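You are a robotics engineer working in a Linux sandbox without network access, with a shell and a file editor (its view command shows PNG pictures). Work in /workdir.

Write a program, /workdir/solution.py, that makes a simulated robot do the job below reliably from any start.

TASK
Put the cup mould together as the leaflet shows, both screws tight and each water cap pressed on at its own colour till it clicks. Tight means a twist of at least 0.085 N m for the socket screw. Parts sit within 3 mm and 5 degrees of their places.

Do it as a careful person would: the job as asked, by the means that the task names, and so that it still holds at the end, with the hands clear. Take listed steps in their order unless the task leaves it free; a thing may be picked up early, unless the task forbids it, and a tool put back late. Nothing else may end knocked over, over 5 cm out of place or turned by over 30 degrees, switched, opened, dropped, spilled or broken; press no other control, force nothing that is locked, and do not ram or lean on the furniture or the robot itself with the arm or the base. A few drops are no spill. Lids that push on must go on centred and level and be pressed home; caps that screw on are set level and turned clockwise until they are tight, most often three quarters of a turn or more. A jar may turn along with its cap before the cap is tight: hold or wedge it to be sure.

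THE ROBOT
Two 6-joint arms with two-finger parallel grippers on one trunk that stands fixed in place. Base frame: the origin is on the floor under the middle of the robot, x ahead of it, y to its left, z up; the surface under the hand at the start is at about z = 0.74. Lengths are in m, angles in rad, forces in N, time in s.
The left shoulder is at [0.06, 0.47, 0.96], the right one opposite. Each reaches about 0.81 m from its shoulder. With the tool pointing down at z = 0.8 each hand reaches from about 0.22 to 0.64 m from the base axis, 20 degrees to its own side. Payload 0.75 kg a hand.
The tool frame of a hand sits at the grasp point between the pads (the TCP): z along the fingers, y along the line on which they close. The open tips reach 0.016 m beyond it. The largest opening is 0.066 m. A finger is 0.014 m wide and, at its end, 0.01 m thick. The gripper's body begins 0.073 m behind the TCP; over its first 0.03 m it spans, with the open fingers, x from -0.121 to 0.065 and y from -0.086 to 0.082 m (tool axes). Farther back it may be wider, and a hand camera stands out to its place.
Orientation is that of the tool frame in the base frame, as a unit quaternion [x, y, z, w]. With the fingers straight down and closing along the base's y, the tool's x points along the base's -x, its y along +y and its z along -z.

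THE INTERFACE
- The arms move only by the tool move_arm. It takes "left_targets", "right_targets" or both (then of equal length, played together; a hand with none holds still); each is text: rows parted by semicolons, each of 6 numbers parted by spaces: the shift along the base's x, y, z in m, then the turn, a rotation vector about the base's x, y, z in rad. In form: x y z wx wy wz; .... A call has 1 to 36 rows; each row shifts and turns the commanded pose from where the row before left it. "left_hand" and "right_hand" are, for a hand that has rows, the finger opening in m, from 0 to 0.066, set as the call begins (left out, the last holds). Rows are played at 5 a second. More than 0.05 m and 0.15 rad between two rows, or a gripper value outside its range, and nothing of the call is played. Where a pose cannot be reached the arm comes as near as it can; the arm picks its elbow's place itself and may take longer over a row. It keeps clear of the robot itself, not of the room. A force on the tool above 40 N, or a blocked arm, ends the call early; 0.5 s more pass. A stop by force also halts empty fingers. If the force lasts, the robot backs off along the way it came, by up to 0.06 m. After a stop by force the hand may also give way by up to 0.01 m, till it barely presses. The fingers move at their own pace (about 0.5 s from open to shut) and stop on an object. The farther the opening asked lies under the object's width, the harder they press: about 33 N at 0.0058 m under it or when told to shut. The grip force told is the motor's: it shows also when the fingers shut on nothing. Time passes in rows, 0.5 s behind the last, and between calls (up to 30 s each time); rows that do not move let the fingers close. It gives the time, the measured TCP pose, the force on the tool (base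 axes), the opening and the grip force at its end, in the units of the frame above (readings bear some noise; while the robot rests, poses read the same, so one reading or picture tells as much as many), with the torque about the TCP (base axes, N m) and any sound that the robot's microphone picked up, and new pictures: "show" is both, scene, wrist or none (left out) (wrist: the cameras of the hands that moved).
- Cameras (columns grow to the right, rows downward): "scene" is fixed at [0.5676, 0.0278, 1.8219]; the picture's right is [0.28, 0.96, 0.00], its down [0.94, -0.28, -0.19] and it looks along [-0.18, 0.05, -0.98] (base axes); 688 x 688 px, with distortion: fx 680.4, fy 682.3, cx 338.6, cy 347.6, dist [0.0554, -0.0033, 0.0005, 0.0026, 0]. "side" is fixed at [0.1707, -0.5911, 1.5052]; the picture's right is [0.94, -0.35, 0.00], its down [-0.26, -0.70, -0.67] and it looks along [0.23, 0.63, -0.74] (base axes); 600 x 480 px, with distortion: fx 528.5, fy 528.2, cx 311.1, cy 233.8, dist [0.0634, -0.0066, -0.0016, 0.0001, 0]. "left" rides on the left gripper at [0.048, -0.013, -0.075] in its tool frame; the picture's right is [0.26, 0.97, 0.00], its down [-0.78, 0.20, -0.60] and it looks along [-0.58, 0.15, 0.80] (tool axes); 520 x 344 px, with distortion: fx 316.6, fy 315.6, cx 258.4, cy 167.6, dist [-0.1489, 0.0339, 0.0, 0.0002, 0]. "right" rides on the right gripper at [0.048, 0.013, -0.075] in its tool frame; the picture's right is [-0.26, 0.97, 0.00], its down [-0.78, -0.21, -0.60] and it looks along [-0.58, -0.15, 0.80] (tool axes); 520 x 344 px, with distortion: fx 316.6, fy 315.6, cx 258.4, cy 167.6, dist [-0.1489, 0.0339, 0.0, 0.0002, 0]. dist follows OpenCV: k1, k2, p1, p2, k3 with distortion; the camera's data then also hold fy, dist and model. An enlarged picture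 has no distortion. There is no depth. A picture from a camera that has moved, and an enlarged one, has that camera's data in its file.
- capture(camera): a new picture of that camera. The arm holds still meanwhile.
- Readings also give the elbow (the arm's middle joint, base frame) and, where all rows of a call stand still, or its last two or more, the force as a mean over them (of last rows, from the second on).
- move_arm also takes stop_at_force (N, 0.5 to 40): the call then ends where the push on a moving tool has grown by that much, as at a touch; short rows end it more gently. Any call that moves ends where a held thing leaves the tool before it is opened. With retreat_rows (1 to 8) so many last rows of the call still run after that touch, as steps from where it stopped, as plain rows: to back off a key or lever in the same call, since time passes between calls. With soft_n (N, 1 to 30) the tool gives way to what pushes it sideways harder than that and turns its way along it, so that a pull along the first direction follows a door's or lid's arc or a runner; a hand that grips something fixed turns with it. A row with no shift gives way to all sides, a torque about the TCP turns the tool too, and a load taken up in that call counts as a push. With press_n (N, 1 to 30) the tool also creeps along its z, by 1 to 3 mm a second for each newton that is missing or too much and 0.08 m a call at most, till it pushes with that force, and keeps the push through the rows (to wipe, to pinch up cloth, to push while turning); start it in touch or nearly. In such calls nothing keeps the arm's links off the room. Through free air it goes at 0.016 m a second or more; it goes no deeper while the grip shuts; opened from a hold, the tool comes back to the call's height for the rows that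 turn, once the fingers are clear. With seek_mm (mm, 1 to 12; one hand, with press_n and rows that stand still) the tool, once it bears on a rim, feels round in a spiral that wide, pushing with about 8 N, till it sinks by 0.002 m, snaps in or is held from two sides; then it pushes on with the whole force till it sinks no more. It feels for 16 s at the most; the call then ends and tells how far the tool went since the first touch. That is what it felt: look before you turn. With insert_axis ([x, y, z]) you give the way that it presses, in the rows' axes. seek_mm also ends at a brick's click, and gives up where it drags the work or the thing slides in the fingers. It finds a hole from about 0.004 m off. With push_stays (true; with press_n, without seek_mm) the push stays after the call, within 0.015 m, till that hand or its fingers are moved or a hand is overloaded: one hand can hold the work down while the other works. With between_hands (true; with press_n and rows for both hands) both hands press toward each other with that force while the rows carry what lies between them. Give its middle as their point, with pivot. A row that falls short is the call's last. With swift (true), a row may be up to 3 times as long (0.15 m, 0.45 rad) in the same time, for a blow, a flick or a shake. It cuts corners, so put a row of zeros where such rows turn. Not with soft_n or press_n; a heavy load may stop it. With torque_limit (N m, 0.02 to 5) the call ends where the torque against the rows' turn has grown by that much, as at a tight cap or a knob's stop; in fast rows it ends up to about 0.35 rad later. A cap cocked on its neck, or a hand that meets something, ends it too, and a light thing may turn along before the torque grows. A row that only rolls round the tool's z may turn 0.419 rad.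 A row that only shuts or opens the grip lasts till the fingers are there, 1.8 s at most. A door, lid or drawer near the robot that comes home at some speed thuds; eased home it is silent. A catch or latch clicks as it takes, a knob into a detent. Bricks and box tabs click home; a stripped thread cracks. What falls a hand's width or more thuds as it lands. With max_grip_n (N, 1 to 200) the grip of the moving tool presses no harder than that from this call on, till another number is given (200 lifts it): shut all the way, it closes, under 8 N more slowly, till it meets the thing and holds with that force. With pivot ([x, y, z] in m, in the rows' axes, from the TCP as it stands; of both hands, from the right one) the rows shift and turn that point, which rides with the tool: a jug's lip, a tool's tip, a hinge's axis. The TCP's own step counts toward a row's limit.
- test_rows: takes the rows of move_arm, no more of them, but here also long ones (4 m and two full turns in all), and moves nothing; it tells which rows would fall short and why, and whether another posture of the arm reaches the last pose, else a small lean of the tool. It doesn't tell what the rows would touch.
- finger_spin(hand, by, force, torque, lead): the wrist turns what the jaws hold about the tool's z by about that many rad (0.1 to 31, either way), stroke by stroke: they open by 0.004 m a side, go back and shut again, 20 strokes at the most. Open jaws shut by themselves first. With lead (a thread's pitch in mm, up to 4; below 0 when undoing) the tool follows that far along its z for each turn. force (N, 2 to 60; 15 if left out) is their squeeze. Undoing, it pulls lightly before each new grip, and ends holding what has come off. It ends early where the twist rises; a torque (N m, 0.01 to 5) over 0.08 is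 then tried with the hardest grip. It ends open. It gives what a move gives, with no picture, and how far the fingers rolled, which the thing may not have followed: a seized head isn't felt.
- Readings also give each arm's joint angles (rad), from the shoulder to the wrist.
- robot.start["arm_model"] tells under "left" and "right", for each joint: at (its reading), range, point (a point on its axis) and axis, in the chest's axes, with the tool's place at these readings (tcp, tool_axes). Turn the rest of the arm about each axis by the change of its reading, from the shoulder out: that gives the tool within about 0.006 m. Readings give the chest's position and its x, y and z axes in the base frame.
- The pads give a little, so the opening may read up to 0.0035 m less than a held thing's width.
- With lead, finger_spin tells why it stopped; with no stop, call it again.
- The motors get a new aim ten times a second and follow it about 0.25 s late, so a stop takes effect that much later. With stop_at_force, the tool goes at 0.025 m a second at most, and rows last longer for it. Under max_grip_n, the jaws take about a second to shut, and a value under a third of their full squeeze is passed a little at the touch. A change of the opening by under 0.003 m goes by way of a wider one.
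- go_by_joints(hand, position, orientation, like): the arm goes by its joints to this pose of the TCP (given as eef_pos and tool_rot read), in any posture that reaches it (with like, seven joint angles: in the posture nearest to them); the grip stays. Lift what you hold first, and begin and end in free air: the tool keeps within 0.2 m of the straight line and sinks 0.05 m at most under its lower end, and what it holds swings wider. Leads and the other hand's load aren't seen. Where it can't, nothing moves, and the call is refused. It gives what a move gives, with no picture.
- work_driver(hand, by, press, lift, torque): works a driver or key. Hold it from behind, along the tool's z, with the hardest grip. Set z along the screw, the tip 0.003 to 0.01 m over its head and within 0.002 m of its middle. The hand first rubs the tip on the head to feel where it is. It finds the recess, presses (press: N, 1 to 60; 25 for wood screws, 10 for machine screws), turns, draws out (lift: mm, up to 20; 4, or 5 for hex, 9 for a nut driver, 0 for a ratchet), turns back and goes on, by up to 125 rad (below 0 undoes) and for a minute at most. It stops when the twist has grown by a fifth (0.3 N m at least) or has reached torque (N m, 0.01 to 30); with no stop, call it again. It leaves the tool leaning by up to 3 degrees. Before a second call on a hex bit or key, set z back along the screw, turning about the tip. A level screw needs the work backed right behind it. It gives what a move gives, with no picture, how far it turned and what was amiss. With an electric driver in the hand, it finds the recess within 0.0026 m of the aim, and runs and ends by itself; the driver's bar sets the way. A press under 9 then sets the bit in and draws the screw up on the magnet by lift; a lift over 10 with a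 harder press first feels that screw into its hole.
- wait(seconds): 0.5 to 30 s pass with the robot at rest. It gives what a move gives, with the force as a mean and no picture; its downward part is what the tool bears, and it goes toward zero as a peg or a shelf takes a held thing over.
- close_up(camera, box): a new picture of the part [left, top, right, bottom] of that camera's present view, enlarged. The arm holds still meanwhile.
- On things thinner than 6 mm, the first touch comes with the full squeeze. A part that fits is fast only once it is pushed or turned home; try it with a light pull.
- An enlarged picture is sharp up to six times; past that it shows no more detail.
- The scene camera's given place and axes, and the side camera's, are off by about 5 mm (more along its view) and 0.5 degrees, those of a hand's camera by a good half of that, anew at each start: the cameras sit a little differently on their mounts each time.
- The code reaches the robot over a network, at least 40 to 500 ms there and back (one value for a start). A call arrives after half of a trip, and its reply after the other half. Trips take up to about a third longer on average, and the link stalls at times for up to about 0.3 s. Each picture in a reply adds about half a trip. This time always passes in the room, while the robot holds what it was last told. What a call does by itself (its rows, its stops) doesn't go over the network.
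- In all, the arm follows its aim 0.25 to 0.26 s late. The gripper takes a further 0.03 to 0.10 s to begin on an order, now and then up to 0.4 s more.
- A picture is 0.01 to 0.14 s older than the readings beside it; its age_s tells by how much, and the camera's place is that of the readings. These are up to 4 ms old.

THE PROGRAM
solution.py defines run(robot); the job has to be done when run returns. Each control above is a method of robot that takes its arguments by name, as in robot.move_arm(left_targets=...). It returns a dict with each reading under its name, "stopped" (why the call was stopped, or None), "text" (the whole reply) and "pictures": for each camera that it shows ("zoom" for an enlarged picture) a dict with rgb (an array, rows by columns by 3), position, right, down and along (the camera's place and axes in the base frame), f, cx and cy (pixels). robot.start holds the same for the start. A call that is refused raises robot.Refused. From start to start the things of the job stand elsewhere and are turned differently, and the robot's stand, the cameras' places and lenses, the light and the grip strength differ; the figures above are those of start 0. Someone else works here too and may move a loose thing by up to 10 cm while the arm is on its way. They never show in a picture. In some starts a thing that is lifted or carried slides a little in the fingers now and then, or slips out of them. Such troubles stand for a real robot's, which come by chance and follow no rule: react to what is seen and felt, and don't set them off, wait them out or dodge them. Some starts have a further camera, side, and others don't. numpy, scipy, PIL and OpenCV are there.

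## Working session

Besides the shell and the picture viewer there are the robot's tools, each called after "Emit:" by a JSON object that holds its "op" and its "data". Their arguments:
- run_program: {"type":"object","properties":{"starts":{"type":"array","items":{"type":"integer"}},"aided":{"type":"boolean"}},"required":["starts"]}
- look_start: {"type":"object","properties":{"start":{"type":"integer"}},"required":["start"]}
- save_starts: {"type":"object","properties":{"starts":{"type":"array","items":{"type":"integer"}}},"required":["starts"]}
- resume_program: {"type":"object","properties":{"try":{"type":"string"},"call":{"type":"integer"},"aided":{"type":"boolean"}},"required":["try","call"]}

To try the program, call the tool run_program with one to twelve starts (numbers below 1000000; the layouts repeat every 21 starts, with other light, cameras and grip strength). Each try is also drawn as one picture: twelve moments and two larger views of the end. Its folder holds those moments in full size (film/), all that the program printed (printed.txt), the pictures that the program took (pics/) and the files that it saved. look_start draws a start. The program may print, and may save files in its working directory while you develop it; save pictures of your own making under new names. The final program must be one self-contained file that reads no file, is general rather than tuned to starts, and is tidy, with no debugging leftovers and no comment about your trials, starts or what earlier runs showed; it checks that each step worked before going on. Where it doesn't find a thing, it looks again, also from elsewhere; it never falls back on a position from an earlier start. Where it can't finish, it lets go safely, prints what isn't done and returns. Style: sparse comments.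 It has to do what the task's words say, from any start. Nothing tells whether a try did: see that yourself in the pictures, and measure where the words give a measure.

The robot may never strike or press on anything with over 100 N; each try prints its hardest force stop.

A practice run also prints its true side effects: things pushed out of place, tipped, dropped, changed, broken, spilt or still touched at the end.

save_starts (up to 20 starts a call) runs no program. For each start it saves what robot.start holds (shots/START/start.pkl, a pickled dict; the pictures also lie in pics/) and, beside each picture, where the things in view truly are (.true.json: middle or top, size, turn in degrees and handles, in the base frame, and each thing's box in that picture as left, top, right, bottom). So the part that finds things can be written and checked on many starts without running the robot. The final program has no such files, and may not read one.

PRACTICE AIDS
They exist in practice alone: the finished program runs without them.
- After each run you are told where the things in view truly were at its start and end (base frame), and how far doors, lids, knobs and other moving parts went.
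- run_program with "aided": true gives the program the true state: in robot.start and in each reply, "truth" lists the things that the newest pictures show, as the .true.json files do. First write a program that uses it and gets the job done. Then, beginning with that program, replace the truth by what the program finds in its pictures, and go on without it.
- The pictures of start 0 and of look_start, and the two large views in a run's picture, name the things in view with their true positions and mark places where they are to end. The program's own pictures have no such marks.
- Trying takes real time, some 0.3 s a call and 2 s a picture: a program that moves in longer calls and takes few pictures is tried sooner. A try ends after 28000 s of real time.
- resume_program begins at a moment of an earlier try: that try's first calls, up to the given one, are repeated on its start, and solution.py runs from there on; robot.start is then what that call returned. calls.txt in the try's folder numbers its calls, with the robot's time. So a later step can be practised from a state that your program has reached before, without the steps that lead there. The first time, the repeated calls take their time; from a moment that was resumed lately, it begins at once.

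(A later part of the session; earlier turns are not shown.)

```bash
cd /workdir; sed -n '/def fit/,$p' src_ctx7/job.py | sed -n '55,$p'; cat src/vision.py
```

```text
                break
            anew = entered or attempt % 3 == 2 or arm.held()[2, 2] < np.cos(0.035)
        else:
            raise Trouble(f"the {thing.kind} does not go in")
        log("NOTE slow fit", thing.kind, attempt) if attempt > 2 else 0  #D
        self.let_go(arm, stance, host.T @ seat)
        thing.placed = True
        self.measure(arm, thing)
        self.withdraw(arm)

    def measure(self, arm, thing):
        """How far a part in the mould stands over its place."""
        view = self.sight(arm, thing)
        others = [*self.world.bodies(thing), arm.own_fingers()]
        D, share, C = align(view, [thing.body], others, thing.T[:3, 3], [0.0005, 0.0005, 0.004, 0.01, 0.01, 0.005], (12, 8, 6, 4, 3, 2, 2))
        log("   placed", thing.kind, round(share, 2), (small_motion(D, thing.T[:3, 3]) * 1e3).round(1))  #D
        if share < 0.3:
            thing.placed = False
            raise Trouble(f"the {thing.kind} is not in its place")
        return small_motion(D, thing.T[:3, 3])[2]

    def tighten(self, screw):
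        """Turns the screw in by strokes of the whole hand about its axis."""
        arm, hold, yaws = self.planner.strokes(screw)
        log("tighten", arm.side, np.degrees(hold.lean), np.degrees(yaws[[0, -1]]), hold.tool[:3, 3])  #D
        plate = self.top()
        seat, opening = (inv(plate.T) @ screw.T)[:, 3], hold.openings[0]

        def at(yaw, height=0.0):
            screw.T[:2, 3] = (plate.T @ seat)[:2]
            return upright(yaw, [*screw.T[:2, 3], TABLE + SCREW_HOME + height]) @ hold.tool

        self.travel(arm, arm.way_up(at(yaws[0], 0.012)), opening)
        arm.opening, arm.retreat = opening, (0.02, 0)
        for _ in range(40):
            left = 2 * np.pi * THREAD_TURNS - screw.turned
            screw.T[2, 3] = TABLE + SCREW_HOME + PITCH * max(left / 2 / np.pi, 0)
            view = self.sight(arm, screw)
            DATA.append(("stroke", screw.turned, screw.T.copy(), view, arm.enlarge(view, apply(screw.T, 0.024 * UP), 0.03)))  #D
            if left < -0.7:
                break
            height, head = max(screw.T[2, 3] - TABLE - SCREW_HOME - 0.001, 0.0007), apply(screw.T, 0.021 * UP)
            arm.line(at(yaws[0], height + 0.001), 0.004)
            n = arm.settle(at(yaws[0], height), head, SNUG * (1, 1, 0.8, 1, 1, 1), 4)
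            arm.relax(0)
            log("   shut", n, arm.width, (small_motion(arm.tool() @ inv(at(yaws[0])), head) * 1e3).round(1))  #D
            yaw, bite = yaws[0], 0.0065 < arm.width < 0.0108
            if bite:
                try:
                    arm.go([at(y, height) for y in yaws[1:] if yaws[0] - y < left + 1], free=False)
                except Stop:
                    log("   stopped")  #D
                yaw -= wrap(yaws[0] - yaw_of(arm.tool() @ inv(hold.tool)) - 2) + 2
                screw.turned += yaws[0] - yaw
            log("   turned", np.degrees(screw.turned).round(), arm.width, arm.read("contact_force"), arm.read("wrist_torque"), (small_motion(arm.tool() @ inv(at(yaw)), head) * 1e3).round(1))  #D
            arm.relax(opening)
            arm.go([at(yaw, 0.006), *(at(y, 0.012) for y in np.linspace(yaw, yaws[0], 2 + int((yaws[0] - yaw) / 0.14)))])
        self.measure(arm, screw)
        self.experiment(arm, screw, hold, yaws)  #D
        self.tight.append(screw)
        self.withdraw(arm)

    def free_hands(self):
        """Takes the hands away from the work, setting down what they still hold."""
        for arm in self.out[:]:
            if arm.load and arm.width < arm.hold.width - 0.0055:
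                arm.load.T, arm.load = arm.held(), None
            if not arm.load:
                arm.relax(max(arm.opening, arm.width))
            self.withdraw(arm)
            if arm.load:
                self.stand(arm, *self.planner.refuge(arm))
                self.wanted = None

    def recover(self):
        self.free_hands()
        if self.wanted and not self.wanted.placed:
            self.world.things.remove(self.wanted)
            self.search(self.wanted.middle)
        self.wanted = None

    def carry_out(self, move):
        log(move.thing.kind, move.plan.arm.side, np.degrees(move.plan.hold.lean).round(), [np.round(np.hstack(s), 3) for s in move.plan[3:]], move.thing.T[:3, 3], move.goal[:3, 3], move.final)  #D
        self.wanted = move.thing
        self.take(move.thing, move.plan)
        (self.fit if move.final else self.stand)(move.plan.arm, move.plan.put, move.goal)
        self.wanted = None

    def slack_screws(self):
        return [t for t in self.world.things if t.kind == "screw" and t.placed and t not in self.tight]

    def assemble(self):
        for stage, step in enumerate(STEPS):
            troubles = []
            while self.planner.goals(step.kind) or self.slack_screws():
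                try:
                    if troubles and troubles[-1]:
                        troubles[-1] = None
                        self.recover()
                    if self.planner.goals(step.kind):
                        self.carry_out(self.planner.next_move(stage))
                    else:
                        self.tighten(self.slack_screws()[0])
                except Trouble as trouble:
                    log("TROUBLE", trouble)  #D
                    troubles.append(trouble)
                    if len(troubles) > 5:
                        raise

    def prepare(self):
        self.clear_view()
        self.world.find_parts(*self.world.find_fixtures("scene"))
        log("missing", self.world.missing())  #D
        for arm in self.arms:
            self.calibrate(arm)
        self.search()
        self.planner = Planner(self.world, self.arms)

    def work(self):
        try:
            self.prepare()
            self.assemble()
        except Trouble as trouble:
            log("NOTE gave up:", trouble)
            self.free_hands()
        for arm in self.out[:]:
            self.park(arm)
class View:
    """A picture with its lens; T is the camera's pose in the base frame."""

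    def __init__(self, picture):
        self.rgb = picture["rgb"]
        self.h, self.w = self.rgb.shape[:2]
        self.light = cv2.GaussianBlur(self.rgb.astype(np.float32) ** 2 / 256, (0, 0), 0.6)
        self.img = np.sqrt(np.sqrt(self.light) + 0.5) * 64
        self.f = np.array([picture["f"], picture.get("fy", picture["f"])])
        self.c = np.array([picture["cx"], picture["cy"]])
        self.dist = picture.get("dist", np.zeros(5))
        axes = np.c_[picture["right"], picture["down"], picture["along"]]
        self.T = pose(Rotation.from_matrix(axes).as_matrix(), picture["position"])
        self.cache = {}
        self.white = np.ones(3)

    def pixels(self, X):
        """Pixels of points given in the camera's own frame."""
        xy = X[..., :2] / np.maximum(X[..., 2:], 1e-4)
        x, y = xy[..., :1], xy[..., 1:]
        r2 = np.minimum(x * x + y * y, 2.0)
        k1, k2, p1, p2 = self.dist[:4]
        shear = np.concatenate([2 * p1 * x * y + p2 * (r2 + 2 * x * x), p1 * (r2 + 2 * y * y) + 2 * p2 * x * y], -1)
        return (xy * (1 + k1 * r2 + k2 * r2 * r2) + shear) * self.f + self.c

    def project(self, X):
        return self.pixels(apply(inv(self.T), X))

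    def within(self, uv, margin=3):
        return ((uv > margin) & (uv < (self.w - 1 - margin, self.h - 1 - margin))).all(-1)

    def sample(self, uv, img=None):
        uv = uv.astype(np.float32)
        return cv2.remap(self.img if img is None else img, uv[..., 0], uv[..., 1], cv2.INTER_LINEAR,
                         borderMode=cv2.BORDER_REPLICATE)

    def ridges(self, slack):
        """Per edge direction, how clear an edge lies within about slack pixels."""
        if slack not in self.cache:
            self.cache[slack] = ridge_maps(self.img, slack)
        return self.cache[slack]


def ridge_maps(img, slack):
    gx, gy = cv2.Sobel(img, -1, 1, 0) / 8, cv2.Sobel(img, -1, 0, 1) / 8
    xx, xy, yy = (gx * gx).sum(2), (gx * gy).sum(2), (gy * gy).sum(2)
    disc = cv2.getStructuringElement(cv2.MORPH_ELLIPSE, (2 * (slack // 2) + 1,) * 2)
    maps = []
    for a in np.arange(8) * np.pi / 8:
        c, s = np.float32(np.cos(a)), np.float32(np.sin(a))
        across = np.maximum(xx * c * c + 2 * xy * c * s + yy * s * s, 0)
        g = np.maximum(np.sqrt(across) - 2 * np.sqrt(np.maximum(xx + yy - across, 0)) - 0.7, 0)
        maps.append(cv2.GaussianBlur(cv2.dilate(g / (g + 4), disc), (0, 0), 0.3 + 0.4 * slack))
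    return np.array(maps)


def direction_bins(n):
    return np.round(np.arctan2(n[..., 1], n[..., 0]) * 8 / np.pi).astype(int) % 8


def hidden(X, eye, bodies):
    """Which of the points X the bodies, (solids, pose) pairs, hide from the eye."""
    out = np.zeros(len(X), bool)
    D = eye - X
    for solids, T in bodies:
        back = inv(T)
        for s in solids:
            C = apply(T, (s.lo + s.hi) / 2) - X
            t = np.clip((C * D).sum(1) / (D * D).sum(1), 0, 1)
            near = ~out & (((C - t[:, None] * D) ** 2).sum(1) < ((s.hi - s.lo) ** 2).sum() / 4)
            if near.any():
                out[near] = s.hides(apply(back, X[near]), apply(back, eye))
    return out


def outline(view, solids, T, others=(), spacing=4.0, margin=3):
    """Points and directions, in the body's own frame, of the edges that the camera sees."""
    eye = view.T[:3, 3]
    own = apply(inv(T), eye)
    E = np.vstack([c for s in solids
                   for c in s.curves(own, spacing * np.linalg.norm(own - (s.lo + s.hi) / 2) / view.f[0])])
    X = apply(T, E[:, :3])
    seen = view.within(view.project(X), margin) & (apply(inv(view.T), X)[:, 2] > 0.01)
    seen[seen] = ~hidden(X[seen], eye, [(solids, T), *others])
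    return E[seen]


def pixels_and_normals(view, E, T):
    C = inv(view.T) @ T
    uv = view.pixels(apply(C, E[:, :3]))
    d = view.pixels(apply(C, E[:, :3] + 1e-4 * E[:, 3:])) - uv
    d /= np.linalg.norm(d, axis=1)[:, None] + 1e-12
    return uv, np.c_[-d[:, 1], d[:, 0]]


def nearest_edges(view, uv, n, reach):
    """Signed distance to the likeliest edge from each point, and how clear that edge is (0 to 1)."""
    s = np.arange(-2 * reach - 2, 2 * reach + 3) / 2
    line = uv[:, None] + s[None, :, None] * n[:, None]
    t = 1.5 * np.c_[n[:, 1], -n[:, 0]][:, None]
    left, middle, right = (view.sample(line + k * t, view.light) for k in (-1, 0, 1))
    mean = (left + middle + right) / 3
    across = np.linalg.norm(mean[:, 2:] - mean[:, :-2], axis=2)
    g = np.maximum(across - np.linalg.norm(right - left, axis=2)[:, 1:-1] / 3, 0)
    s, peak = s[2:-2], g[:, 1:-1]
    contrast = peak * 16 / (mean[:, 2:-2].mean(2) + 1) ** 0.75
    clear = contrast / (contrast + 8)
    merit = np.where((peak >= g[:, :-2]) & (peak > g[:, 2:]) & (contrast > 2), clear, 0)
    merit = merit * np.exp(-(s / (0.8 * reach)) ** 2)
    i, k = np.arange(len(uv)), merit.argmax(1)
    a, b, c = g[i, k], g[i, k + 1], g[i, k + 2]
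    fine = np.clip(0.5 * (a - c) / np.minimum(a - 2 * b + c, -1e-6), -0.5, 0.5)
    return s[k] + fine / 2, np.where(merit[i, k] > 0, clear[i, k], 0)


def shift_scores(view, E, T, shifts, slack):
    """How well the outline lies on edges for each of the shifts (base axes)."""
    bins = direction_bins(pixels_and_normals(view, E, T)[1])
    X, maps = apply(inv(view.T) @ T, E[:, :3]), view.ridges(slack)
    scores = []
    for part in np.array_split(shifts @ view.T[:3, :3], 1 + len(shifts) * len(E) // 300000):
        uv = view.pixels((X + part[:, None]).astype(np.float32))
        u, v = np.clip(uv + 0.5, 0, (view.w - 1, view.h - 1)).astype(int).transpose(2, 0, 1)
        scores.append((maps[bins, v, u] * view.within(uv, 0)).mean(1))
    return np.concatenate(scores)


def grid(*axes):
    """All combinations of offsets; each axis is (direction, half range, step)."""
    values = [np.arange(-int(half / step), int(half / step) + 1) * step for _, half, step in axes]
    return np.stack(np.meshgrid(*values), -1).reshape(-1, len(axes)) @ np.array([a[0] for a in axes])


def motion(x, pivot):
    R = rot(x[3:])
    return pose(R, pivot + x[:3] - R @ pivot)


def scene_outline(view, bodies, fixed, spacing):
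    """The seen edges of all bodies, in the base frame."""
    out = [np.zeros((0, 6))]
    for i, (solids, T) in enumerate(bodies):
        E = outline(view, solids, T, [*bodies[:i], *bodies[i + 1:], *fixed], spacing)
        out.append(np.c_[apply(T, E[:, :3]), E[:, 3:] @ T[:3, :3].T])
    return np.vstack(out)


def align(view, bodies, fixed, pivot, spread, reaches=(6, 4, 3, 2, 2), start=np.zeros(6), spacing=3.0):
    """Moves the bodies as one till their edges lie on the picture's.

    spread is the prior: six deviations (shift, turn about the pivot), or a matrix whose columns are
    the likely errors. Gives the motion, the share of edges found, and the motion's covariance."""
    B = np.diag(spread) if np.ndim(spread) == 1 else spread
    u = np.linalg.lstsq(B, start, rcond=None)[0]
    share, H, E = 0.0, np.eye(B.shape[1]), None
    for k, reach in enumerate(reaches):
        D = motion(B @ u, pivot)
        if E is None or k == len(reaches) - 2:
            E = scene_outline(view, [(s, D @ T) for s, T in bodies], fixed, spacing)
            E = np.c_[apply(inv(D), E[:, :3]), E[:, 3:] @ D[:3, :3]]
        if len(E) < 8:
            break
        uv, n = pixels_and_normals(view, E, D)
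        d, w = nearest_edges(view, uv, n, reach)
        X, eps = apply(D, E[:, :3]), 1e-5
        slope = np.stack([((view.project(X + e * eps) - uv) * n).sum(1) / eps for e in np.eye(3)], 1)
        J = np.c_[slope, np.cross(X - apply(D, pivot), slope)] @ B
        step = np.zeros_like(u)
        for _ in range(5):
            weight = w / (1 + ((d - J @ step) / (0.1 + reach / 4)) ** 2)
            H = (J.T * weight) @ J + np.eye(len(u))
            step = np.linalg.solve(H, J.T @ (weight * d) - u)
        u = u + step
        share = np.mean((w > 0.25) & (np.abs(d - J @ step) < 0.9))
    return motion(B @ u, pivot), share, B @ np.linalg.inv(H) @ B.T
```

```bash
cd /workdir; cat src/kin.py src/shapes.py; cat dev/mock.py; cat dev/L
```

```text
UP = np.array([0.0, 0.0, 1.0])
SHOULDER = {"left": np.array([0.06, 0.47, 0.96]), "right": np.array([0.06, -0.47, 0.96])}
JOINT_SIGN = {"left": np.array([-1, 1, 1, -1, 1, -1]), "right": np.ones(6)}
ELBOW = np.array([0.05955, 0.0, 0.3])
FOREARM, HAND = 0.3, 0.1997


def first(pair):
    return pair[0]


def rot(v):
    return Rotation.from_rotvec(np.asarray(v, float)).as_matrix()


def rotvec(R):
    return Rotation.from_matrix(R).as_rotvec()


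def rz(a):
    c, s = np.cos(a), np.sin(a)
    return np.array([[c, -s, 0], [s, c, 0], [0, 0, 1.0]])


def ry(a):
    c, s = np.cos(a), np.sin(a)
    return np.array([[c, 0, s], [0, 1.0, 0], [-s, 0, c]])


def pose(R=np.eye(3), p=(0, 0, 0)):
    T = np.eye(4)
    T[:3, :3], T[:3, 3] = R, p
    return T


def inv(T):
    return pose(T[:3, :3].T, -T[:3, :3].T @ T[:3, 3])


def apply(T, X):
    return np.asarray(X) @ T[:3, :3].T + T[:3, 3]


def apply_each(poses, X):
    return X @ np.swapaxes(poses[..., :3, :3], -1, -2) + poses[..., None, :3, 3]


def wrap(a):
    return (a + np.pi) % (2 * np.pi) - np.pi


def chain(side, q):
    """Tool pose, and a point on and the direction of each joint axis."""
    p, R = SHOULDER[side], np.eye(3)
    points, axes = [], []
    links = (None, ELBOW, FOREARM * UP, None, None, HAND * UP)
    for j, link in enumerate(links):
        pitch = j in (1, 2, 4)
        points.append(p)
        axes.append(R[:, 1 if pitch else 2])
        R = R @ (ry if pitch else rz)(q[j])
        if link is not None:
            p = p + R @ link
    return pose(R, p), np.array(points), np.array(axes)


def fk(side, q):
    return chain(side, q)[0]


def jacobian(side, q):
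    T, points, axes = chain(side, q)
    return np.vstack([np.cross(axes, T[:3, 3] - points).T, axes.T])


def wrist(side, T):
    return T[..., :3, 3] - HAND * T[..., :3, 2] - SHOULDER[side]


def ik(side, T):
    """The joint angles for a pose, or for each in an array of poses."""
    x, y, z = np.moveaxis(wrist(side, T), -1, 0)
    upper, bend = np.linalg.norm(ELBOW), np.arctan2(ELBOW[0], ELBOW[2])
    e = np.arccos(np.clip((x * x + y * y + z * z - upper ** 2 - FOREARM ** 2) / (2 * upper * FOREARM), -1, 1))
    q0 = np.arctan2(y, x)
    q1 = np.arctan2(np.hypot(x, y), z) - np.arctan2(FOREARM * np.sin(e), upper + FOREARM * np.cos(e)) - bend
    q2 = e + bend
    c0, s0, c, s = np.cos(q0), np.sin(q0), np.cos(q1 + q2), np.sin(q1 + q2)
    forearm = np.array([(c0 * c, s0 * c, -s), (-s0, c0, 0 * c), (c0 * s, s0 * s, c)])
    M = np.einsum("ij...,...jk->ik...", forearm, T[..., :3, :3])
    return np.stack([q0, q1, q2, np.arctan2(M[1, 2], M[0, 2]), np.arccos(np.clip(M[2, 2], -1, 1)),
                     np.arctan2(M[2, 1], -M[2, 0])], -1)


def tool_rot(heading, lean=0.0):
    """Fingers down, the hand camera looking toward heading, the fingers leaning out that way."""
    return rz(heading) @ ry(np.pi - lean)


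MM = 0.001
TABLE = 0.74


def circle(r, z, step, centre=(0, 0)):
    a = np.linspace(0, 2 * np.pi, max(12, int(2 * np.pi * r / step)), endpoint=False)
    c, s = np.cos(a), np.sin(a)
    return np.c_[centre[0] + r * c, centre[1] + r * s, z + 0 * a, -s, c, 0 * a]


def segment(a, b, step):
    a, b = np.asarray(a, float), np.asarray(b, float)
    length = np.linalg.norm(b - a)
    n = max(1, int(length / step))
    t = (np.arange(n) + 0.5)[:, None] / n
    return np.c_[a + t * (b - a), np.tile((b - a) / length, (n, 1))]


class Turned:
    """A body of revolution: its profile as (radius, height) in mm, and circles drawn on it."""

    def __init__(self, profile, marks=(), at=(0, 0, 0)):
        self.profile = np.array(profile, float) * MM
        self.marks = np.array(marks, float).reshape(-1, 2) * MM
        self.at = np.array(at, float) * MM
        r, z = self.profile[:, 0].max(), self.profile[:, 1]
        self.lo, self.hi = self.at + [-r, -r, z.min()], self.at + [r, r, z.max()]
        a, b = self.profile[:-1], self.profile[1:]
        rims = np.vstack([np.linspace(p, q, 1 + int(abs(q[1] - p[1]) / 0.004), endpoint=False) for p, q in zip(a, b)])
        self.skin = np.vstack([circle(r, z, 0.006)[:, :3] for r, z in rims]) + self.at
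        d = (b - a) / np.linalg.norm(b - a, axis=1)[:, None]
        inward = 0.12 * MM * np.c_[-d[:, 1], d[:, 0]]
        self.walls = a + inward + 0.12 * MM * d, b + inward - 0.12 * MM * d

    def curves(self, eye, step):
        eye = eye - self.at
        rims = np.vstack([self.profile[:-1], self.marks])
        out = [circle(r, z, step) for r, z in rims if r > 0]
        rho, phi = np.hypot(eye[0], eye[1]), np.arctan2(eye[1], eye[0])
        for (r0, z0), (r1, z1) in zip(self.profile[:-1], self.profile[1:]):
            if z1 - z0 < 2.5 * MM:
                continue
            c = (r0 + (r1 - r0) * (eye[2] - z0) / (z1 - z0)) / (rho + 1e-9)
            for a in (phi + np.arccos(c), phi - np.arccos(c)) if abs(c) < 1 else ():
                u = np.array([np.cos(a), np.sin(a), 0])
                out.append(segment(r0 * u + z0 * UP, r1 * u + z1 * UP, step))
        return [c + np.r_[self.at, 0, 0, 0] for c in out]

    def rests(self):
        """The poses in which it can come to rest on the plane z = 0, other than on its foot; each is about its middle."""
        r, z = self.profile.T
        weights = np.diff(z) * (r[1:] ** 2 + r[:-1] ** 2)
        centre = np.array([0, weights @ (z[1:] + z[:-1]) / 2 / weights.sum()])
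        hull, out = ConvexHull(np.r_[self.profile, self.profile * (-1, 1)]), []
        for ends, (nx, nz, offset) in zip(hull.points[hull.simplices], hull.equations):
            if nx > -1e-6 and nz > -0.9 and ((ends - centre) @ (nz, -nx)).prod() < 0:
                R = ry(np.arctan2(nx, -nz))
                out.append(pose(R, (-R[0, 2] * centre[1], 0, -offset)))
        return out

    def gap(self, P):
        """About how far the points lie outside it, hollows and undercuts counted as filled."""
        P = P - self.at
        r, z = np.hypot(P[:, 0], P[:, 1]), P[:, 2]
        steps = self.profile[self.profile[:, 0] > 0]
        return np.maximum(np.maximum(r - steps[:, :1], z - steps[:, 1:]).min(0), steps[0, 1] - z)

    def hides(self, P, eye):
        P, D = P - self.at, eye - P
        a, b = self.walls
        dz = np.where(np.abs(D[:, 2:]) < 1e-9, 1e-9, D[:, 2:])
        t0, t1 = (a[:, 1] - P[:, 2:]) / dz, (b[:, 1] - a[:, 1]) / dz
        x0, y0 = P[:, :1] + t0 * D[:, :1], P[:, 1:2] + t0 * D[:, 1:2]
        x1, y1, dr = t1 * D[:, :1], t1 * D[:, 1:2], b[:, 0] - a[:, 0]
        A = x1 * x1 + y1 * y1 - dr * dr + 1e-18
        B = x0 * x1 + y0 * y1 - a[:, 0] * dr
        disc = B * B - A * (x0 * x0 + y0 * y0 - a[:, 0] ** 2)
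        hit = np.zeros(len(P), bool)
        for sign in (1, -1):
            s = (-B + sign * np.sqrt(np.abs(disc))) / A
            t = t0 + s * t1
            hit |= ((disc > 0) & (s >= 0) & (s <= 1) & (t > 0) & (t < 1)).any(1)
        return hit


class Hull:
    """A convex body given by its corners in mm, with the edges that show and upright holes (x, y, diameter)."""

    def __init__(self, corners, lines=(), holes=(), marks=(), rounded=False):
        corners = np.array(corners, float) * MM
        self.planes = np.unique(ConvexHull(corners).equations.round(9), axis=0)
        self.lo, self.hi = corners.min(0), corners.max(0)
        self.skin = np.vstack([segment(a, b, 0.006)[:, :3] for a, b in combinations(corners[:8], 2)])
        self.lines = np.array(lines, float).reshape(-1, 2, 3) * MM
        self.holes = np.array(holes, float).reshape(-1, 3) * MM
        self.marks = np.array(marks, float).reshape(-1, 3) * MM
        self.rounded = rounded

    def curves(self, eye, step):
        lines = self.lines
        if self.rounded:
            faces = np.abs(lines.mean(1) @ self.planes[:, :3].T + self.planes[:, 3]) < 1e-7
            front = self.planes @ np.r_[eye, 1] > 0
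            lines = lines[(faces & front).any(1) & (faces & ~front).any(1)]
        out = [segment(a, b, step) for a, b in lines]
        return out + [circle(d / 2, self.hi[2], step, (x, y)) for x, y, d in np.vstack([self.holes, self.marks])]

    def gap(self, P):
        return (self.planes[:, :3] @ P.T + self.planes[:, 3:]).max(0)

    def hides(self, P, eye):
        D = eye - P
        depth, rate = P @ self.planes[:, :3].T + self.planes[:, 3] + 0.15 * MM, D @ self.planes[:, :3].T
        t = -depth / np.where(np.abs(rate) < 1e-12, 1e-12, rate)
        t0 = np.maximum(np.where(rate < 0, t, 0).max(1), 0)
        t1 = np.minimum(np.where(rate >= 0, t, 1).min(1), 1)
        hit = t0 < t1
        A, B = (P + t0[:, None] * D)[:, :2], (P + t1[:, None] * D)[:, :2]
        for x, y, d in self.holes:
            hit &= np.maximum(np.hypot(*(A - (x, y)).T), np.hypot(*(B - (x, y)).T)) > d / 2 + 0.15 * MM
        return hit


def frame(length, width, z, at=(0, 0)):
    return [(at[0] + sx * length / 2, at[1] + sy * width / 2, z) for sx, sy in ((1, 1), (-1, 1), (-1, -1), (1, -1))]


def sides(corners):
    return [(corners[i - 1], corners[i]) for i in range(4)]


def slab(length, width, z0, z1, holes=(), marks=(), at=(0, 0), foot=True):
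    top, bottom = frame(length, width, z1, at), frame(length, width, z0, at)
    return Hull(top + bottom, sides(top) + (sides(bottom) + list(zip(top, bottom)) if foot else []), holes, marks)


def bevelled(length, width, z0, z1, bevel, marks=()):
    """A slab with rounded edges, which show only where they bound it."""
    rims = [frame(length - 2 * b, width - 2 * b, z)
            for b, z in ((bevel, z0), (0, z0 + bevel), (0, z1 - bevel), (bevel, z1))]
    return Hull(sum(rims, []), sum(map(sides, rims), []), (), marks, rounded=True)


def pair(x, y, d):
    return [(x, y, d), (-x, -y, d)]


def solid(*profile):
    return [(0, profile[0][1]), *profile, (0, profile[-1][1])]
# dry run of the job's logic: ideal arms, no real vision
import sys
exec(open('dev/p1.py').read().split("if __name__")[0]); exec(open('src/job.py').read())
GIVE=GIVE*0; BAND=BAND*1e-3
def align(view,bodies,fixed,pivot,spread,*a,**k): return np.eye(4),0.9,np.eye(6)*1e-8
def match(*a): return 0.8,1.0,(0,0)
Arm.locate=lambda *a,**k:0.9
Arm.calibrate_mount=lambda *a:None
Arm.learn_friction=lambda *a:None
orub=Arm.rub
def rub(s,point,push,radius,shift=np.zeros(3)):
    orub(s,point,push,radius,shift)
    if s.load and radius>=0.001: s.line(raised(s.tool(),-0.006))
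Arm.rub=rub
otake=Job.take
def take(s,thing,plan): s.robot.robot.w=plan.hold.width; otake(s,thing,plan)
Job.take=take
Job.experiment=lambda *a:None
class Mock:
    Refused=RuntimeError
    def __init__(s,i,fails=()):
        s.start=pickle.load(open(f'shots/{i}/start.pkl','rb')); s.r=dict(s.start); s.r['text']=''; s.n=0; s.fails=fails; s.w=0.01
        s.aim={a:fk(a,np.delete(s.r[a+'_joint angles'],2)*JOINT_SIGN[a]) for a in('left','right')}
    def move_arm(s,**k):
        s.r=dict(s.r); s.n+=1; s.r['stopped']=None; s.r['pictures']={}
        for a in s.aim:
            if a+'_targets' in k:
                rows=k[a+'_targets'].split(';'); assert len(rows)<=36
                for row in rows:
                    x=np.array(row.split(),float); assert np.linalg.norm(x[:3])<=.05 and np.linalg.norm(x[3:])<=.15
                    s.aim[a]=motion(x,s.aim[a][:3,3])@s.aim[a]
                s.r['t']+=len(rows)*.2+.5
                s.r[a+'_joint angles']=np.insert(ik(a,s.aim[a])*JOINT_SIGN[a],2,0)
                if a+'_hand' in k:
                    o=k[a+'_hand']; s.r[a+'_gripper_width']=o if o else (0.009 if 'tighten' in [f.name for f in traceback.extract_stack()] else s.w-.001)
                if k.get('torque_limit',9)<.12: s.r['stopped']='torque'
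                if s.n in s.fails: s.r['stopped']='mock'; s.r[a+'_gripper_width']=0 if s.n%2 else s.r[a+'_gripper_width']
        return s.r
    def capture(s,camera): return {'pictures':{camera:s.start['pictures'][camera]}}
    def close_up(s,camera,box): return {'pictures':{'zoom':s.start['pictures'][camera]}}
i=int(sys.argv[1]); LOGFILE.append(open('my/mock.txt','w'))
robot=Counted(Mock(i,[int(a) for a in sys.argv[2:]])); job=Job(robot); WORLD.append(job.world); W0=mkworld(i)
def ff(s,camera): s.things=[Thing(t.kind,t.T) for t in W0.things]; s.red_side=1; return None,None
World.find_fixtures=ff
count=[0]
def fp(s,*a,**k):
    count[0]+=1
    if count[0]%6==0:
        for kind in s.missing():
            s.things.append(Thing(kind,next(t.T for t in W0.things if t.kind==kind and all(np.abs(u.T-t.T).max()>1e-3 for u in s.things if u.kind==kind))))
World.find_parts=fp
job.work(); print('\n'.join(NOTES)); print(CALLS)
#!/bin/bash
f=runs/$1/log.txt; [ -f $f ] || f=runs/$1/printed.txt
grep -v "TEXT [a-z]* joints allow a turn about the tool's z of: [^|]*$" $f | sed "s/[a-z]* joints allow a turn about the tool's z of: [^|]*//; s/  */ /g"
```

View /workdir/start0/pics/000_side.png

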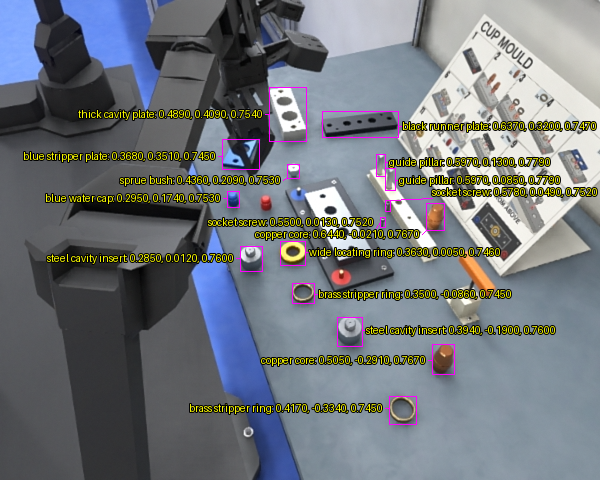

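```bash
cd /workdir; ls my | head -100; ls runs | tail -12; ls dev; cat dev/p1.py
```

```text
fix.png
hand.pkl
leaf.pkl
leaf.png
mem.txt
mock.txt
p1a.txt
p1b.txt
pnp9.pkl
pnp9b.pkl
r.png
sc0.png
sc12.png
sc18.png
sc6.png
solution_015.py
w21.pkl
w23.pkl
w26.pkl
w29.pkl
w31.pkl
w33.pkl
z.png
015_start2
015_start6
016_start2
016_start6
017_start0
017_start2
017_start6
018_start0
018_start13
018_start2
018_start5
018_start6
L
a1.py
a2.py
a3.py
a4.py
a5.py
a6.py
build.py
f1.py
g1.py
g2.py
g3.py
g4.py
g5.py
g6.py
g7.py
geo.py
h1.py
h10.py
h11.py
h2.py
h3.py
h4.py
h5.py
h6.py
h7.py
h8.py
h9.py
head.py
k1.py
k2.py
k3.py
k4.py
k5.py
k6.py
k7.py
kin0.py
l1.py
l2.py
l3.py
l4.py
log.py
main.py
meas.py
memwatch.sh
mock.py
p1.py
p2.py
p3.py
p4.py
plot.py
s1.py
sheet.py
top.py
x_nip.py
x_slip.py
x_tight.py
exec(open('dev/geo.py').read())
import time
class R: pass
LEAF=pickle.load(open('my/leaf.pkl','rb'))
def mkworld(i):
    w=World(None); B=true_base(i); w.things=[Thing('base',B),Thing('rack',B@RACK_BEHIND),Thing('key',B@HOLDER_BESIDE@IN_HOLDER),Thing('holder',B@HOLDER_BESIDE),Thing('leaflet',LEAF[i][0] if i not in (4,11,13) else B@pose(p=(0,.27,0)))]
    w.things+=[Thing(k,T) for k,T in truth(i)]
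    if i not in (4,11,13) and w.has_room('red cap',LEAF[i][1]): w.things.append(Thing('red cap',LEAF[i][1]))
    return w
def mkarms(i):
    r=R(); r.start=pickle.load(open(f'shots/{i}/start.pkl','rb')); return [Arm(r,s) for s in('left','right')]
if __name__=='__main__' and sys.argv[0].endswith('p1.py'):
  for i in map(int,sys.argv[1:]):
    arms=mkarms(i); w=mkworld(i); w.red_side=1; B=w.one('base').T; t0=time.time(); out=[]; P=Planner(w,arms)
    for stage,step in enumerate(STEPS):
        n=0
        while P.goals(step.kind) and P.waiting(step.kind) and n<6:
            n+=1
            try: m=P.next_move(stage)
            except Trouble as e:
                t=P.waiting(step.kind)[0]; out.append(f'FAIL {e} {(inv(B)@t.T)[:2,3]*1e3}'); t.T=P.goals(step.kind)[0]; t.placed=True; continue
            p=m.plan
            if p.cost>14 or not m.final: out.append(f'{m.thing.kind}:{p.arm.side[0]}{np.degrees(p.hold.lean):.0f}/{p.take.cost:.0f}/{p.put.cost:.0f}'+(f'{p.take.way}' if p.take.way[1] else '')+(f'b{p.take.back}' if p.take.back>.06 else '')+('' if m.final else f'@{stage}{((inv(B)@m.thing.T)[:2,3]*1e3).round()}->{((inv(B)@m.goal)[:2,3]*1e3).round()}')+('WEB' if p.hold.cost>29 else ''))
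            m.thing.T=m.goal; m.thing.placed=m.final
    print(i,B[:2,3].round(2),' '.join(out),round(time.time()-t0),flush=True)
```

```bash
cd /workdir; ls runs/018* -d; dev/L $(ls runs | grep '^018' | grep 6$ | head -1) | tail -150 | cut -c1-200
```

```text
runs/018_start0
runs/018_start13
runs/018_start2
runs/018_start5
runs/018_start6
[1035 p259 2004s 2507r] locate 164 0.93 [-0.2 0.2 -0. 1.2 -0.1 -0.8] 2.2
[1035 p259 2004s 2507r] top 0.91 [-1.13 1.46]
[1035 p259 2004s 2507r] sits [ 1.43 0.03 0.47 -0.43 -0.86 0.17]
[1039 p260 2009s 2514r] locate 329 0.87 [ 0.7 0.3 -0.5 0.9 -0.3 1.2] 2.4
[1039 p260 2009s 2514r] top 0.97 [-1.35 1.54]
[1039 p260 2009s 2515r] placed red cap 0.78 [0.5 0. 0.1 0.2 0.6 0. ]
[1040 p260 2014s 2519r] blue cap left 0.0 [array([ 0.567, -1.179, 0.036, 0.055, 0.025, 0. ]), array([ 0.769, -0.917, 0.036, 0.055, 0.082, 0. ])] [0.4895 0.2389 0.74 ] [0.4319 0.1934 0.752 ] True
[1042 p261 2023s 2528r] locate 349 0.82 [-0.2 -0. -0.3 -0.8 -2. 1.4] 3.6
[1042 p261 2023s 2528r] seen blue cap 0.6 [ 0.4 -0.3 -0. ]
[1044 p262 2025s 2532r] locate 239 0.79 [ 0.4 0. 0.1 0.2 -1.4 -1. ] 3.5
[1044 p262 2025s 2532r] seen blue cap 0.57 [-0.3 -0.1 -0. ]
[1048 p262 2033s 2538r] at grasp 3 [-1.3 0.2 -0.3 -5.4 -3. 1. ]
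[1049 p262 2034s 2539r] gripped 0.0198 21.5 [-1.4 1. -0.3 -5.8 -0.5 -0.8]
[1050 p262 2039s 2545r] lifted 0.0198 [0.7, -1.2, -2.8]
[1051 p263 2039s 2547r] wide 0.6 0.62 [-0.2 0.6 0.9 -6.4 -2.9 -0. ]
[1051 p263 2039s 2547r] in hand 0.6 [-0.3 0.14 0.35] [-0.03 -0.35 0. ]
[1053 p264 2044s 2553r] in hand 0.64 [-0.22 0.12 0.5 ] [-0.05 -0.91 -0. ]
[1053 p264 2044s 2553r] locate 264 0.93 [-0. -0.4 0.1 -0.5 -3.5 -0.8] 2.7
[1053 p264 2044s 2553r] top 0.9 [-1.28 1.69]
[1055 p265 2048s 2560r] in hand 0.59 [0.07 0.09 0.51] [-0.07 -1.71 -0. ]
[1055 p265 2048s 2560r] locate 130 0.77 [-0.2 0.1 -0.1 1.1 -1.1 -0.3] 2.1
[1055 p265 2048s 2560r] top 0.94 [-1.2 1.71]
[1055 p265 2048s 2560r] hover [ 0.15 0.22 21. 0.07 -1.03 -0.26]
[1059 p265 2055s 2568r] ready [-0.27 0.45 18.43 0.4 -1.06 -0.51]
[1060 p265 2056s 2570r] touch [-0.02 -0.41 15.22 -0.04 -0.23 0.31] [-6.2, 3.9, 1.1]
[1061 p265 2060s 2574r] rubbed [ 0.73 0.17 12.29 0. -0.04 0.41] [-4.3, 3.8, 1.2]
[1062 p266 2060s 2575r] in hand 0.61 [0.04 0.06 0.59] [-0.08 -1.9 -0. ]
[1062 p266 2060s 2575r] locate 118 0.78 [-0.1 -0.1 -0.7 -0.6 0.1 0. ] 2.3
[1062 p266 2060s 2575r] top 0.98 [-1.16 1.68]
[1062 p266 2060s 2575r] now at [ 0.67 -0.02 11.69 -0.03 -0.2 0.41]
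[1063 p266 2062s 2582r] down [ 1.38 0.21 5.68 -0.04 -0.31 -0.4 ] [-4.0, 2.3, 15.2]
[1064 p266 2064s 2590r] down [ 1.57 -0.12 5.63 -0.06 -0.55 -0.21] [-0.5, -0.6, 15.3]
[1065 p266 2065s 2598r] pressed 6 [ 1.3 0.17 5.41 0.03 -0.53 -0.11] [-4.6, 3.5, 16.9]
[1066 p267 2065s 2600r] in hand 0.6 [0.21 0.04 0.4 ] [-0.11 -2.08 -0. ]
[1066 p267 2065s 2600r] locate 110 0.76 [ 0.4 0.2 0.6 -1.5 -1.6 0.7] 2.0
[1066 p267 2065s 2600r] top 0.97 [-1.23 1.67]
[1066 p267 2065s 2600r] sits [ 1.65 0.6 5.75 0.03 -0.77 -0.11]
[1067 p267 2068s 2608r] down [ 1.83 0.65 5.98 0.03 -0.77 -0.1 ] [-4.7, 4.2, 11.8]
[1068 p267 2071s 2625r] pressed 10 [ 1.64 0.97 6.04 0.06 -0.53 -0.17] [-5.9, 4.9, 18.9]
[1069 p268 2071s 2626r] in hand 0.62 [0.22 0.04 0.42] [-0.13 -2.14 -0. ]
[1069 p268 2071s 2627r] locate 108 0.77 [-0.3 -0.1 -0.2 -0.5 -0.5 0.2] 1.7
[1069 p268 2071s 2627r] top 0.97 [-1.14 1.66]
[1069 p268 2071s 2627r] sits [ 1.56 0.72 5.89 0.02 -0.58 -0.16]
[1070 p268 2073s 2639r] down [ 1.15 0.61 5.44 -0.01 -0.47 -0.16] [-10.2, 8.5, 13.3]
[1071 p268 2077s 2657r] pressed 14 [ 0.83 0.72 5.26 -0.02 -0.23 -0.19] [-8.5, 6.0, 19.9]
[1072 p269 2077s 2659r] in hand 0.59 [0.2 0.02 0.43] [-0.16 -2.1 -0. ]
[1072 p269 2077s 2659r] locate 106 0.77 [ 0.3 -0.4 0.7 -1.7 -1.9 0.1] 1.7
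[1072 p269 2077s 2659r] top 0.97 [-1.13 1.71]
[1072 p269 2077s 2659r] sits [ 1.36 0.71 5.93 -0.03 -0.31 -0.19]
[1073 p269 2079s 2667r] down [ 1.79 0.64 6.83 -0.04 -0.43 -0.21] [-2.3, 2.7, 17.2]
[1074 p269 2083s 2685r] pressed 18 [ 2.53 0.54 6.56 0.06 -0.64 -0.02] [-0.6, 0.0, 20.8]
[1075 p270 2083s 2686r] in hand 0.63 [0.21 0.04 0.41] [-0.18 -2.09 -0. ]
[1075 p270 2083s 2686r] locate 112 0.76 [-0.5 0.9 -0.7 0.3 1.6 -0.2] 1.7
[1075 p270 2083s 2686r] top 1.0 [-1.14 1.64]
[1075 p270 2083s 2686r] sits [ 1.55 0.64 5.87 0. -0.49 -0. ]
[1076 p270 2085s 2697r] down [ 1.43 1.09 5.87 -0. -0.49 -0.06] [-1.5, 2.6, 14.8]
[1077 p270 2089s 2714r] pressed 22 [ 1.46 0.99 5.87 0.09 -0.47 -0.08] [-7.1, 5.5, 25.0]
[1078 p271 2089s 2715r] in hand 0.61 [0.2 0.02 0.4 ] [-0.2 -2.1 -0. ]
[1078 p271 2089s 2715r] locate 109 0.76 [-0.2 -0.3 -0. -1.2 0.3 0.1] 1.6
[1078 p271 2089s 2716r] top 0.93 [-1.19 1.62]
[1078 p271 2089s 2716r] sits [ 1.55 0.66 5.85 0.06 -0.49 -0.09]
[1079 p271 2091s 2723r] down [ 1.64 0.31 5.84 -0.03 -0.51 -0.02] [-2.0, 2.6, 16.8]
[1080 p271 2095s 2737r] pressed 26 [ 0.82 0.46 5.37 0.06 -0.49 0.03] [-4.2, 2.1, 27.6]
[1081 p272 2095s 2739r] in hand 0.6 [0.17 0.02 0.4 ] [-0.22 -1.98 -0. ]
[1081 p272 2095s 2739r] locate 107 0.76 [ 0.6 -0.5 0.4 -1.8 -1.6 -0.2] 1.6
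[1081 p272 2095s 2739r] top 0.94 [-1.21 1.65]
[1081 p272 2095s 2739r] sits [ 1.56 0.59 5.82 0.05 -0.49 0.03]
[1083 p273 2098s 2745r] in hand 0.61 [0.04 0. 0.49] [-0.26 -1.8 -0. ]
[1083 p273 2098s 2745r] locate 143 0.75 [ 0.2 0.2 -0.7 -0.5 -0.7 -1.2] 1.8
[1083 p273 2098s 2745r] top 0.93 [-1.1 1.63]
[1083 p273 2098s 2745r] hover [ 0.11 -0.71 24.29 -0.09 -0.19 -0.13]
[1087 p273 2104s 2750r] ready [ 0.13 0.02 20.68 0.07 -0.02 0.19]
[1088 p273 2106s 2751r] touch [-2.34 -0.62 16.47 -0.01 0.21 -0.27] [-4.7, 3.7, 5.4]
[1089 p273 2110s 2754r] rubbed [-1.66 -0.44 15.31 0.01 0.1 -0.5 ] [-1.2, 1.2, 10.3]
[1090 p274 2110s 2755r] in hand 0.58 [ 0.03 -0.05 0.58] [-0.28 -1.77 -0. ]
[1090 p274 2110s 2755r] locate 115 0.77 [-0. -0.4 0.6 -2.1 -0.6 1.1] 2.3
[1090 p274 2110s 2755r] top 0.98 [-1.12 1.65]
[1090 p274 2110s 2755r] now at [-1.26 -0.77 15.97 -0.04 0.05 -0.46]
[1091 p274 2114s 2758r] rubbed [ 1.15 -0.15 12.7 0.06 -0.33 -0.47] [3.6, -3.4, 2.6]
[1092 p275 2114s 2759r] in hand 0.59 [ 0.02 -0.07 0.67] [-0.29 -1.95 -0. ]
[1092 p275 2114s 2760r] locate 119 0.78 [-0.4 0.5 -0.9 0.2 1.5 0.1] 1.6
[1092 p275 2114s 2760r] top 0.98 [-1.09 1.58]
[1092 p275 2114s 2760r] now at [ 0.46 -0.24 11.91 0. -0.41 -0.47]
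[1093 p275 2116s 2765r] down [ 0.68 0.15 5.46 0.09 -0.38 -0.21] [-8.7, 7.6, 9.1]
[1094 p275 2118s 2771r] down [ 1.07 0.26 5.69 0.11 -0.44 -0.32] [-7.4, 5.1, 11.5]
[1095 p275 2119s 2777r] pressed 6 [ 0.53 0.7 4.78 -0.01 -0.35 -0.25] [-10.2, 8.3, 18.1]
[1096 p276 2119s 2779r] in hand 0.63 [ 0.13 -0.03 0.56] [-0.32 -2.08 -0.01]
[1096 p276 2119s 2779r] locate 109 0.74 [ 0.3 -0.7 1.2 -0.9 -3. -1. ] 1.9
[1096 p276 2119s 2779r] top 1.0 [-0.94 1.68]
[1096 p276 2119s 2779r] sits [ 1.39 0.59 5.81 0.01 -0.62 -0.3 ]
[1097 p276 2121s 2788r] down [ 1.75 0.69 6.28 0.01 -0.62 -0.3 ] [-7.4, 6.4, 14.3]
[1098 p276 2125s 2810r] pressed 10 [ 1.43 0.25 6.61 0.03 -0.13 -0.39] [-7.9, 6.8, 19.7]
[1099 p277 2125s 2812r] in hand 0.6 [ 0.17 -0.01 0.41] [-0.35 -1.98 -0.01]
[1099 p277 2125s 2812r] locate 112 0.77 [ 0.1 0.6 -0.7 0.4 0.5 0.7] 1.8
[1099 p277 2125s 2812r] top 0.97 [-0.89 1.65]
[1099 p277 2125s 2812r] sits [ 1.04 0.66 5.85 -0. 0.04 -0.36]
[1100 p277 2127s 2823r] down [ 1.78 0.67 6.02 0.03 -0.3 -0.56] [-1.6, 2.6, 17.0]
[1101 p277 2131s 2840r] pressed 14 [ 1.32 1.11 5.52 -0.03 -0.44 -0.26] [1.3, -2.1, 22.6]
[1102 p278 2131s 2841r] in hand 0.61 [ 0.16 -0.02 0.39] [-0.36 -1.97 -0.01]
[1102 p278 2131s 2842r] locate 110 0.76 [-0.2 -0.5 0.1 -1. 0. -0.1] 1.9
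[1102 p278 2131s 2842r] top 0.93 [-0.87 1.7 ]
[1102 p278 2131s 2842r] sits [ 1.56 0.63 5.58 -0.07 -0.46 -0.28]
[1103 p278 2133s 2851r] down [ 1.66 0.26 5.59 0.07 -0.43 -0.27] [-5.6, 3.9, 14.8]
[1104 p278 2136s 2868r] pressed 18 [ 1.27 -0.02 5.6 -0. -0.33 -0.23] [-4.8, 2.9, 21.1]
[1105 p279 2136s 2869r] in hand 0.6 [ 0.16 -0.03 0.37] [-0.38 -1.96 -0.01]
[1105 p279 2136s 2870r] locate 108 0.76 [ 0.6 0.2 -0. -1.1 0.1 0.9] 1.5
[1105 p279 2136s 2870r] top 0.97 [-0.95 1.69]
[1105 p279 2136s 2870r] sits [ 1.45 0.54 5.56 -0.01 -0.36 -0.18]
[1106 p279 2138s 2877r] down [ 1.55 0.17 5.57 0.13 -0.32 -0.12] [-1.1, 1.8, 16.8]
[1107 p279 2142s 2892r] pressed 22 [ 2.27 0.92 5.97 0.13 -0.68 0.12] [-1.7, 0.7, 23.1]
[1108 p280 2142s 2894r] in hand 0.6 [ 0.18 -0.02 0.45] [-0.39 -2.08 -0.01]
[1108 p280 2142s 2894r] locate 109 0.75 [-0.8 0.3 -0.5 0.1 1.8 -0.5] 1.8
[1108 p280 2142s 2894r] top 0.97 [-0.93 1.69]
[1108 p280 2142s 2894r] sits [ 1.6 0.48 5.58 0.07 -0.69 0.1 ]
[1109 p280 2144s 2903r] down [ 0.7 0.41 5.21 0.26 -0.29 0.12] [-6.2, 6.2, 9.1]
[1110 p280 2148s 2918r] pressed 26 [ 1.36 0.82 5.69 0.07 -0.33 -0.02] [-7.0, 6.2, 28.2]
[1111 p281 2148s 2919r] in hand 0.63 [0.23 0. 0.33] [-0.43 -2.02 -0.01]
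[1111 p281 2148s 2920r] locate 111 0.76 [-0.1 -0.2 -0. -0.7 0.2 -0.5] 2.0
[1111 p281 2148s 2920r] top 0.97 [-0.92 1.71]
[1111 p281 2148s 2920r] sits [ 1.45 0.63 5.52 0.03 -0.27 -0.04]
[1113 p282 2151s 2927r] in hand 0.63 [ 0.11 -0. 0.4 ] [-0.45 -1.8 -0.01]
[1113 p282 2151s 2927r] locate 139 0.76 [ 0.3 0.4 -0.6 -1.9 0.2 1.2] 1.8
[1113 p282 2151s 2927r] top 0.89 [-0.9 1.66]
[1113 p282 2151s 2927r] hover [ 0.97 0.52 22.72 0.14 -0.18 0.04]
[1117 p282 2158s 2934r] ready [ 0.63 -0.05 20.53 0.1 -0. 0.09]
[1118 p282 2160s 2935r] touch [-2.08 -0.33 15.64 0.04 0.22 0.25] [2.3, -0.7, 8.8]
[1119 p282 2164s 2939r] rubbed [ 0.09 -0.55 10.51 -0.03 -0.27 0.42] [4.6, -1.5, 2.0]
[1120 p283 2164s 2940r] in hand 0.62 [ 0.12 -0.05 0.5 ] [-0.44 -1.97 -0.01]
[1120 p283 2164s 2940r] locate 113 0.78 [ 0.6 -0.1 0.2 -1.2 -1.3 0.4] 2.5
[1120 p283 2164s 2940r] top 0.98 [-0.88 1.71]
[1120 p283 2164s 2940r] now at [ 0.56 -0.21 10.8 -0. -0.52 0.44]
[1121 p283 2166s 2942r] down [ 0.8 0.19 1.15 0.04 -0.38 0.06] [-3.4, 2.3, 4.6]
[1122 p283 2168s 2943r] down [ 0.3 0.08 0.99 -0.03 -0.1 -0.1 ] [-4.2, 3.3, 5.3]
[1123 p283 2169s 2945r] pressed 6 [ 0.6 0.52 0.54 0.05 -0.07 -0.18] [-0.1, 0.5, 7.5]
[1124 p284 2169s 2946r] wide 0.56 0.61 [ 0.4 -0.3 -0.3 -23. -17.4 -0.2]
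[1124 p284 2169s 2946r] in hand 0.56 [0.5 0.01 0.23] [-0.45 -2.6 -0.01]
[1124 p284 2169s 2946r] locate 101 0.74 [-0.4 -0.5 0.2 -1.5 0.6 -0.7] 2.1
[1124 p284 2169s 2946r] top 1.0 [-0.84 1.75]
[1124 p284 2169s 2946r] sits [ 1.12 0.01 0.43 0. -0.73 -0.18]
[1125 p284 2173s 2954r] TEXT heard: snap
[1125 p284 2173s 2954r] pressed 10 [ 2.02 -0.12 -0.05 -0.06 -0.86 -0.34] [-3.9, 3.2, 11.3]
[1126 p285 2173s 2955r] in hand 0.58 [0.61 0.07 0.15] [-0.47 -2.97 -0.01]
[1126 p285 2173s 2955r] locate 104 0.73 [-0.1 0.5 -0.5 -0.2 0.7 -0.1] 1.6
[1126 p285 2173s 2955r] top 0.88 [-0.84 1.72]
[1126 p285 2173s 2955r] sits [ 1.68 0.09 -0.59 -0.08 -1.15 -0.35]
[1126 p285 2173s 2955r] NOTE slow fit blue cap 3
[1130 p286 2179s 2964r] locate 303 0.7 [ 0.4 -0.1 0.3 -4.3 -3.2 -0.1] 2.2
[1130 p286 2179s 2964r] top 0.82 [-0.71 1.65]
[1130 p286 2179s 2964r] placed blue cap 0.77 [ 0.2 -0.3 -0.5 1.7 5.5 0. ]
[1132 p286 2191s 2970r] NOTE end
```

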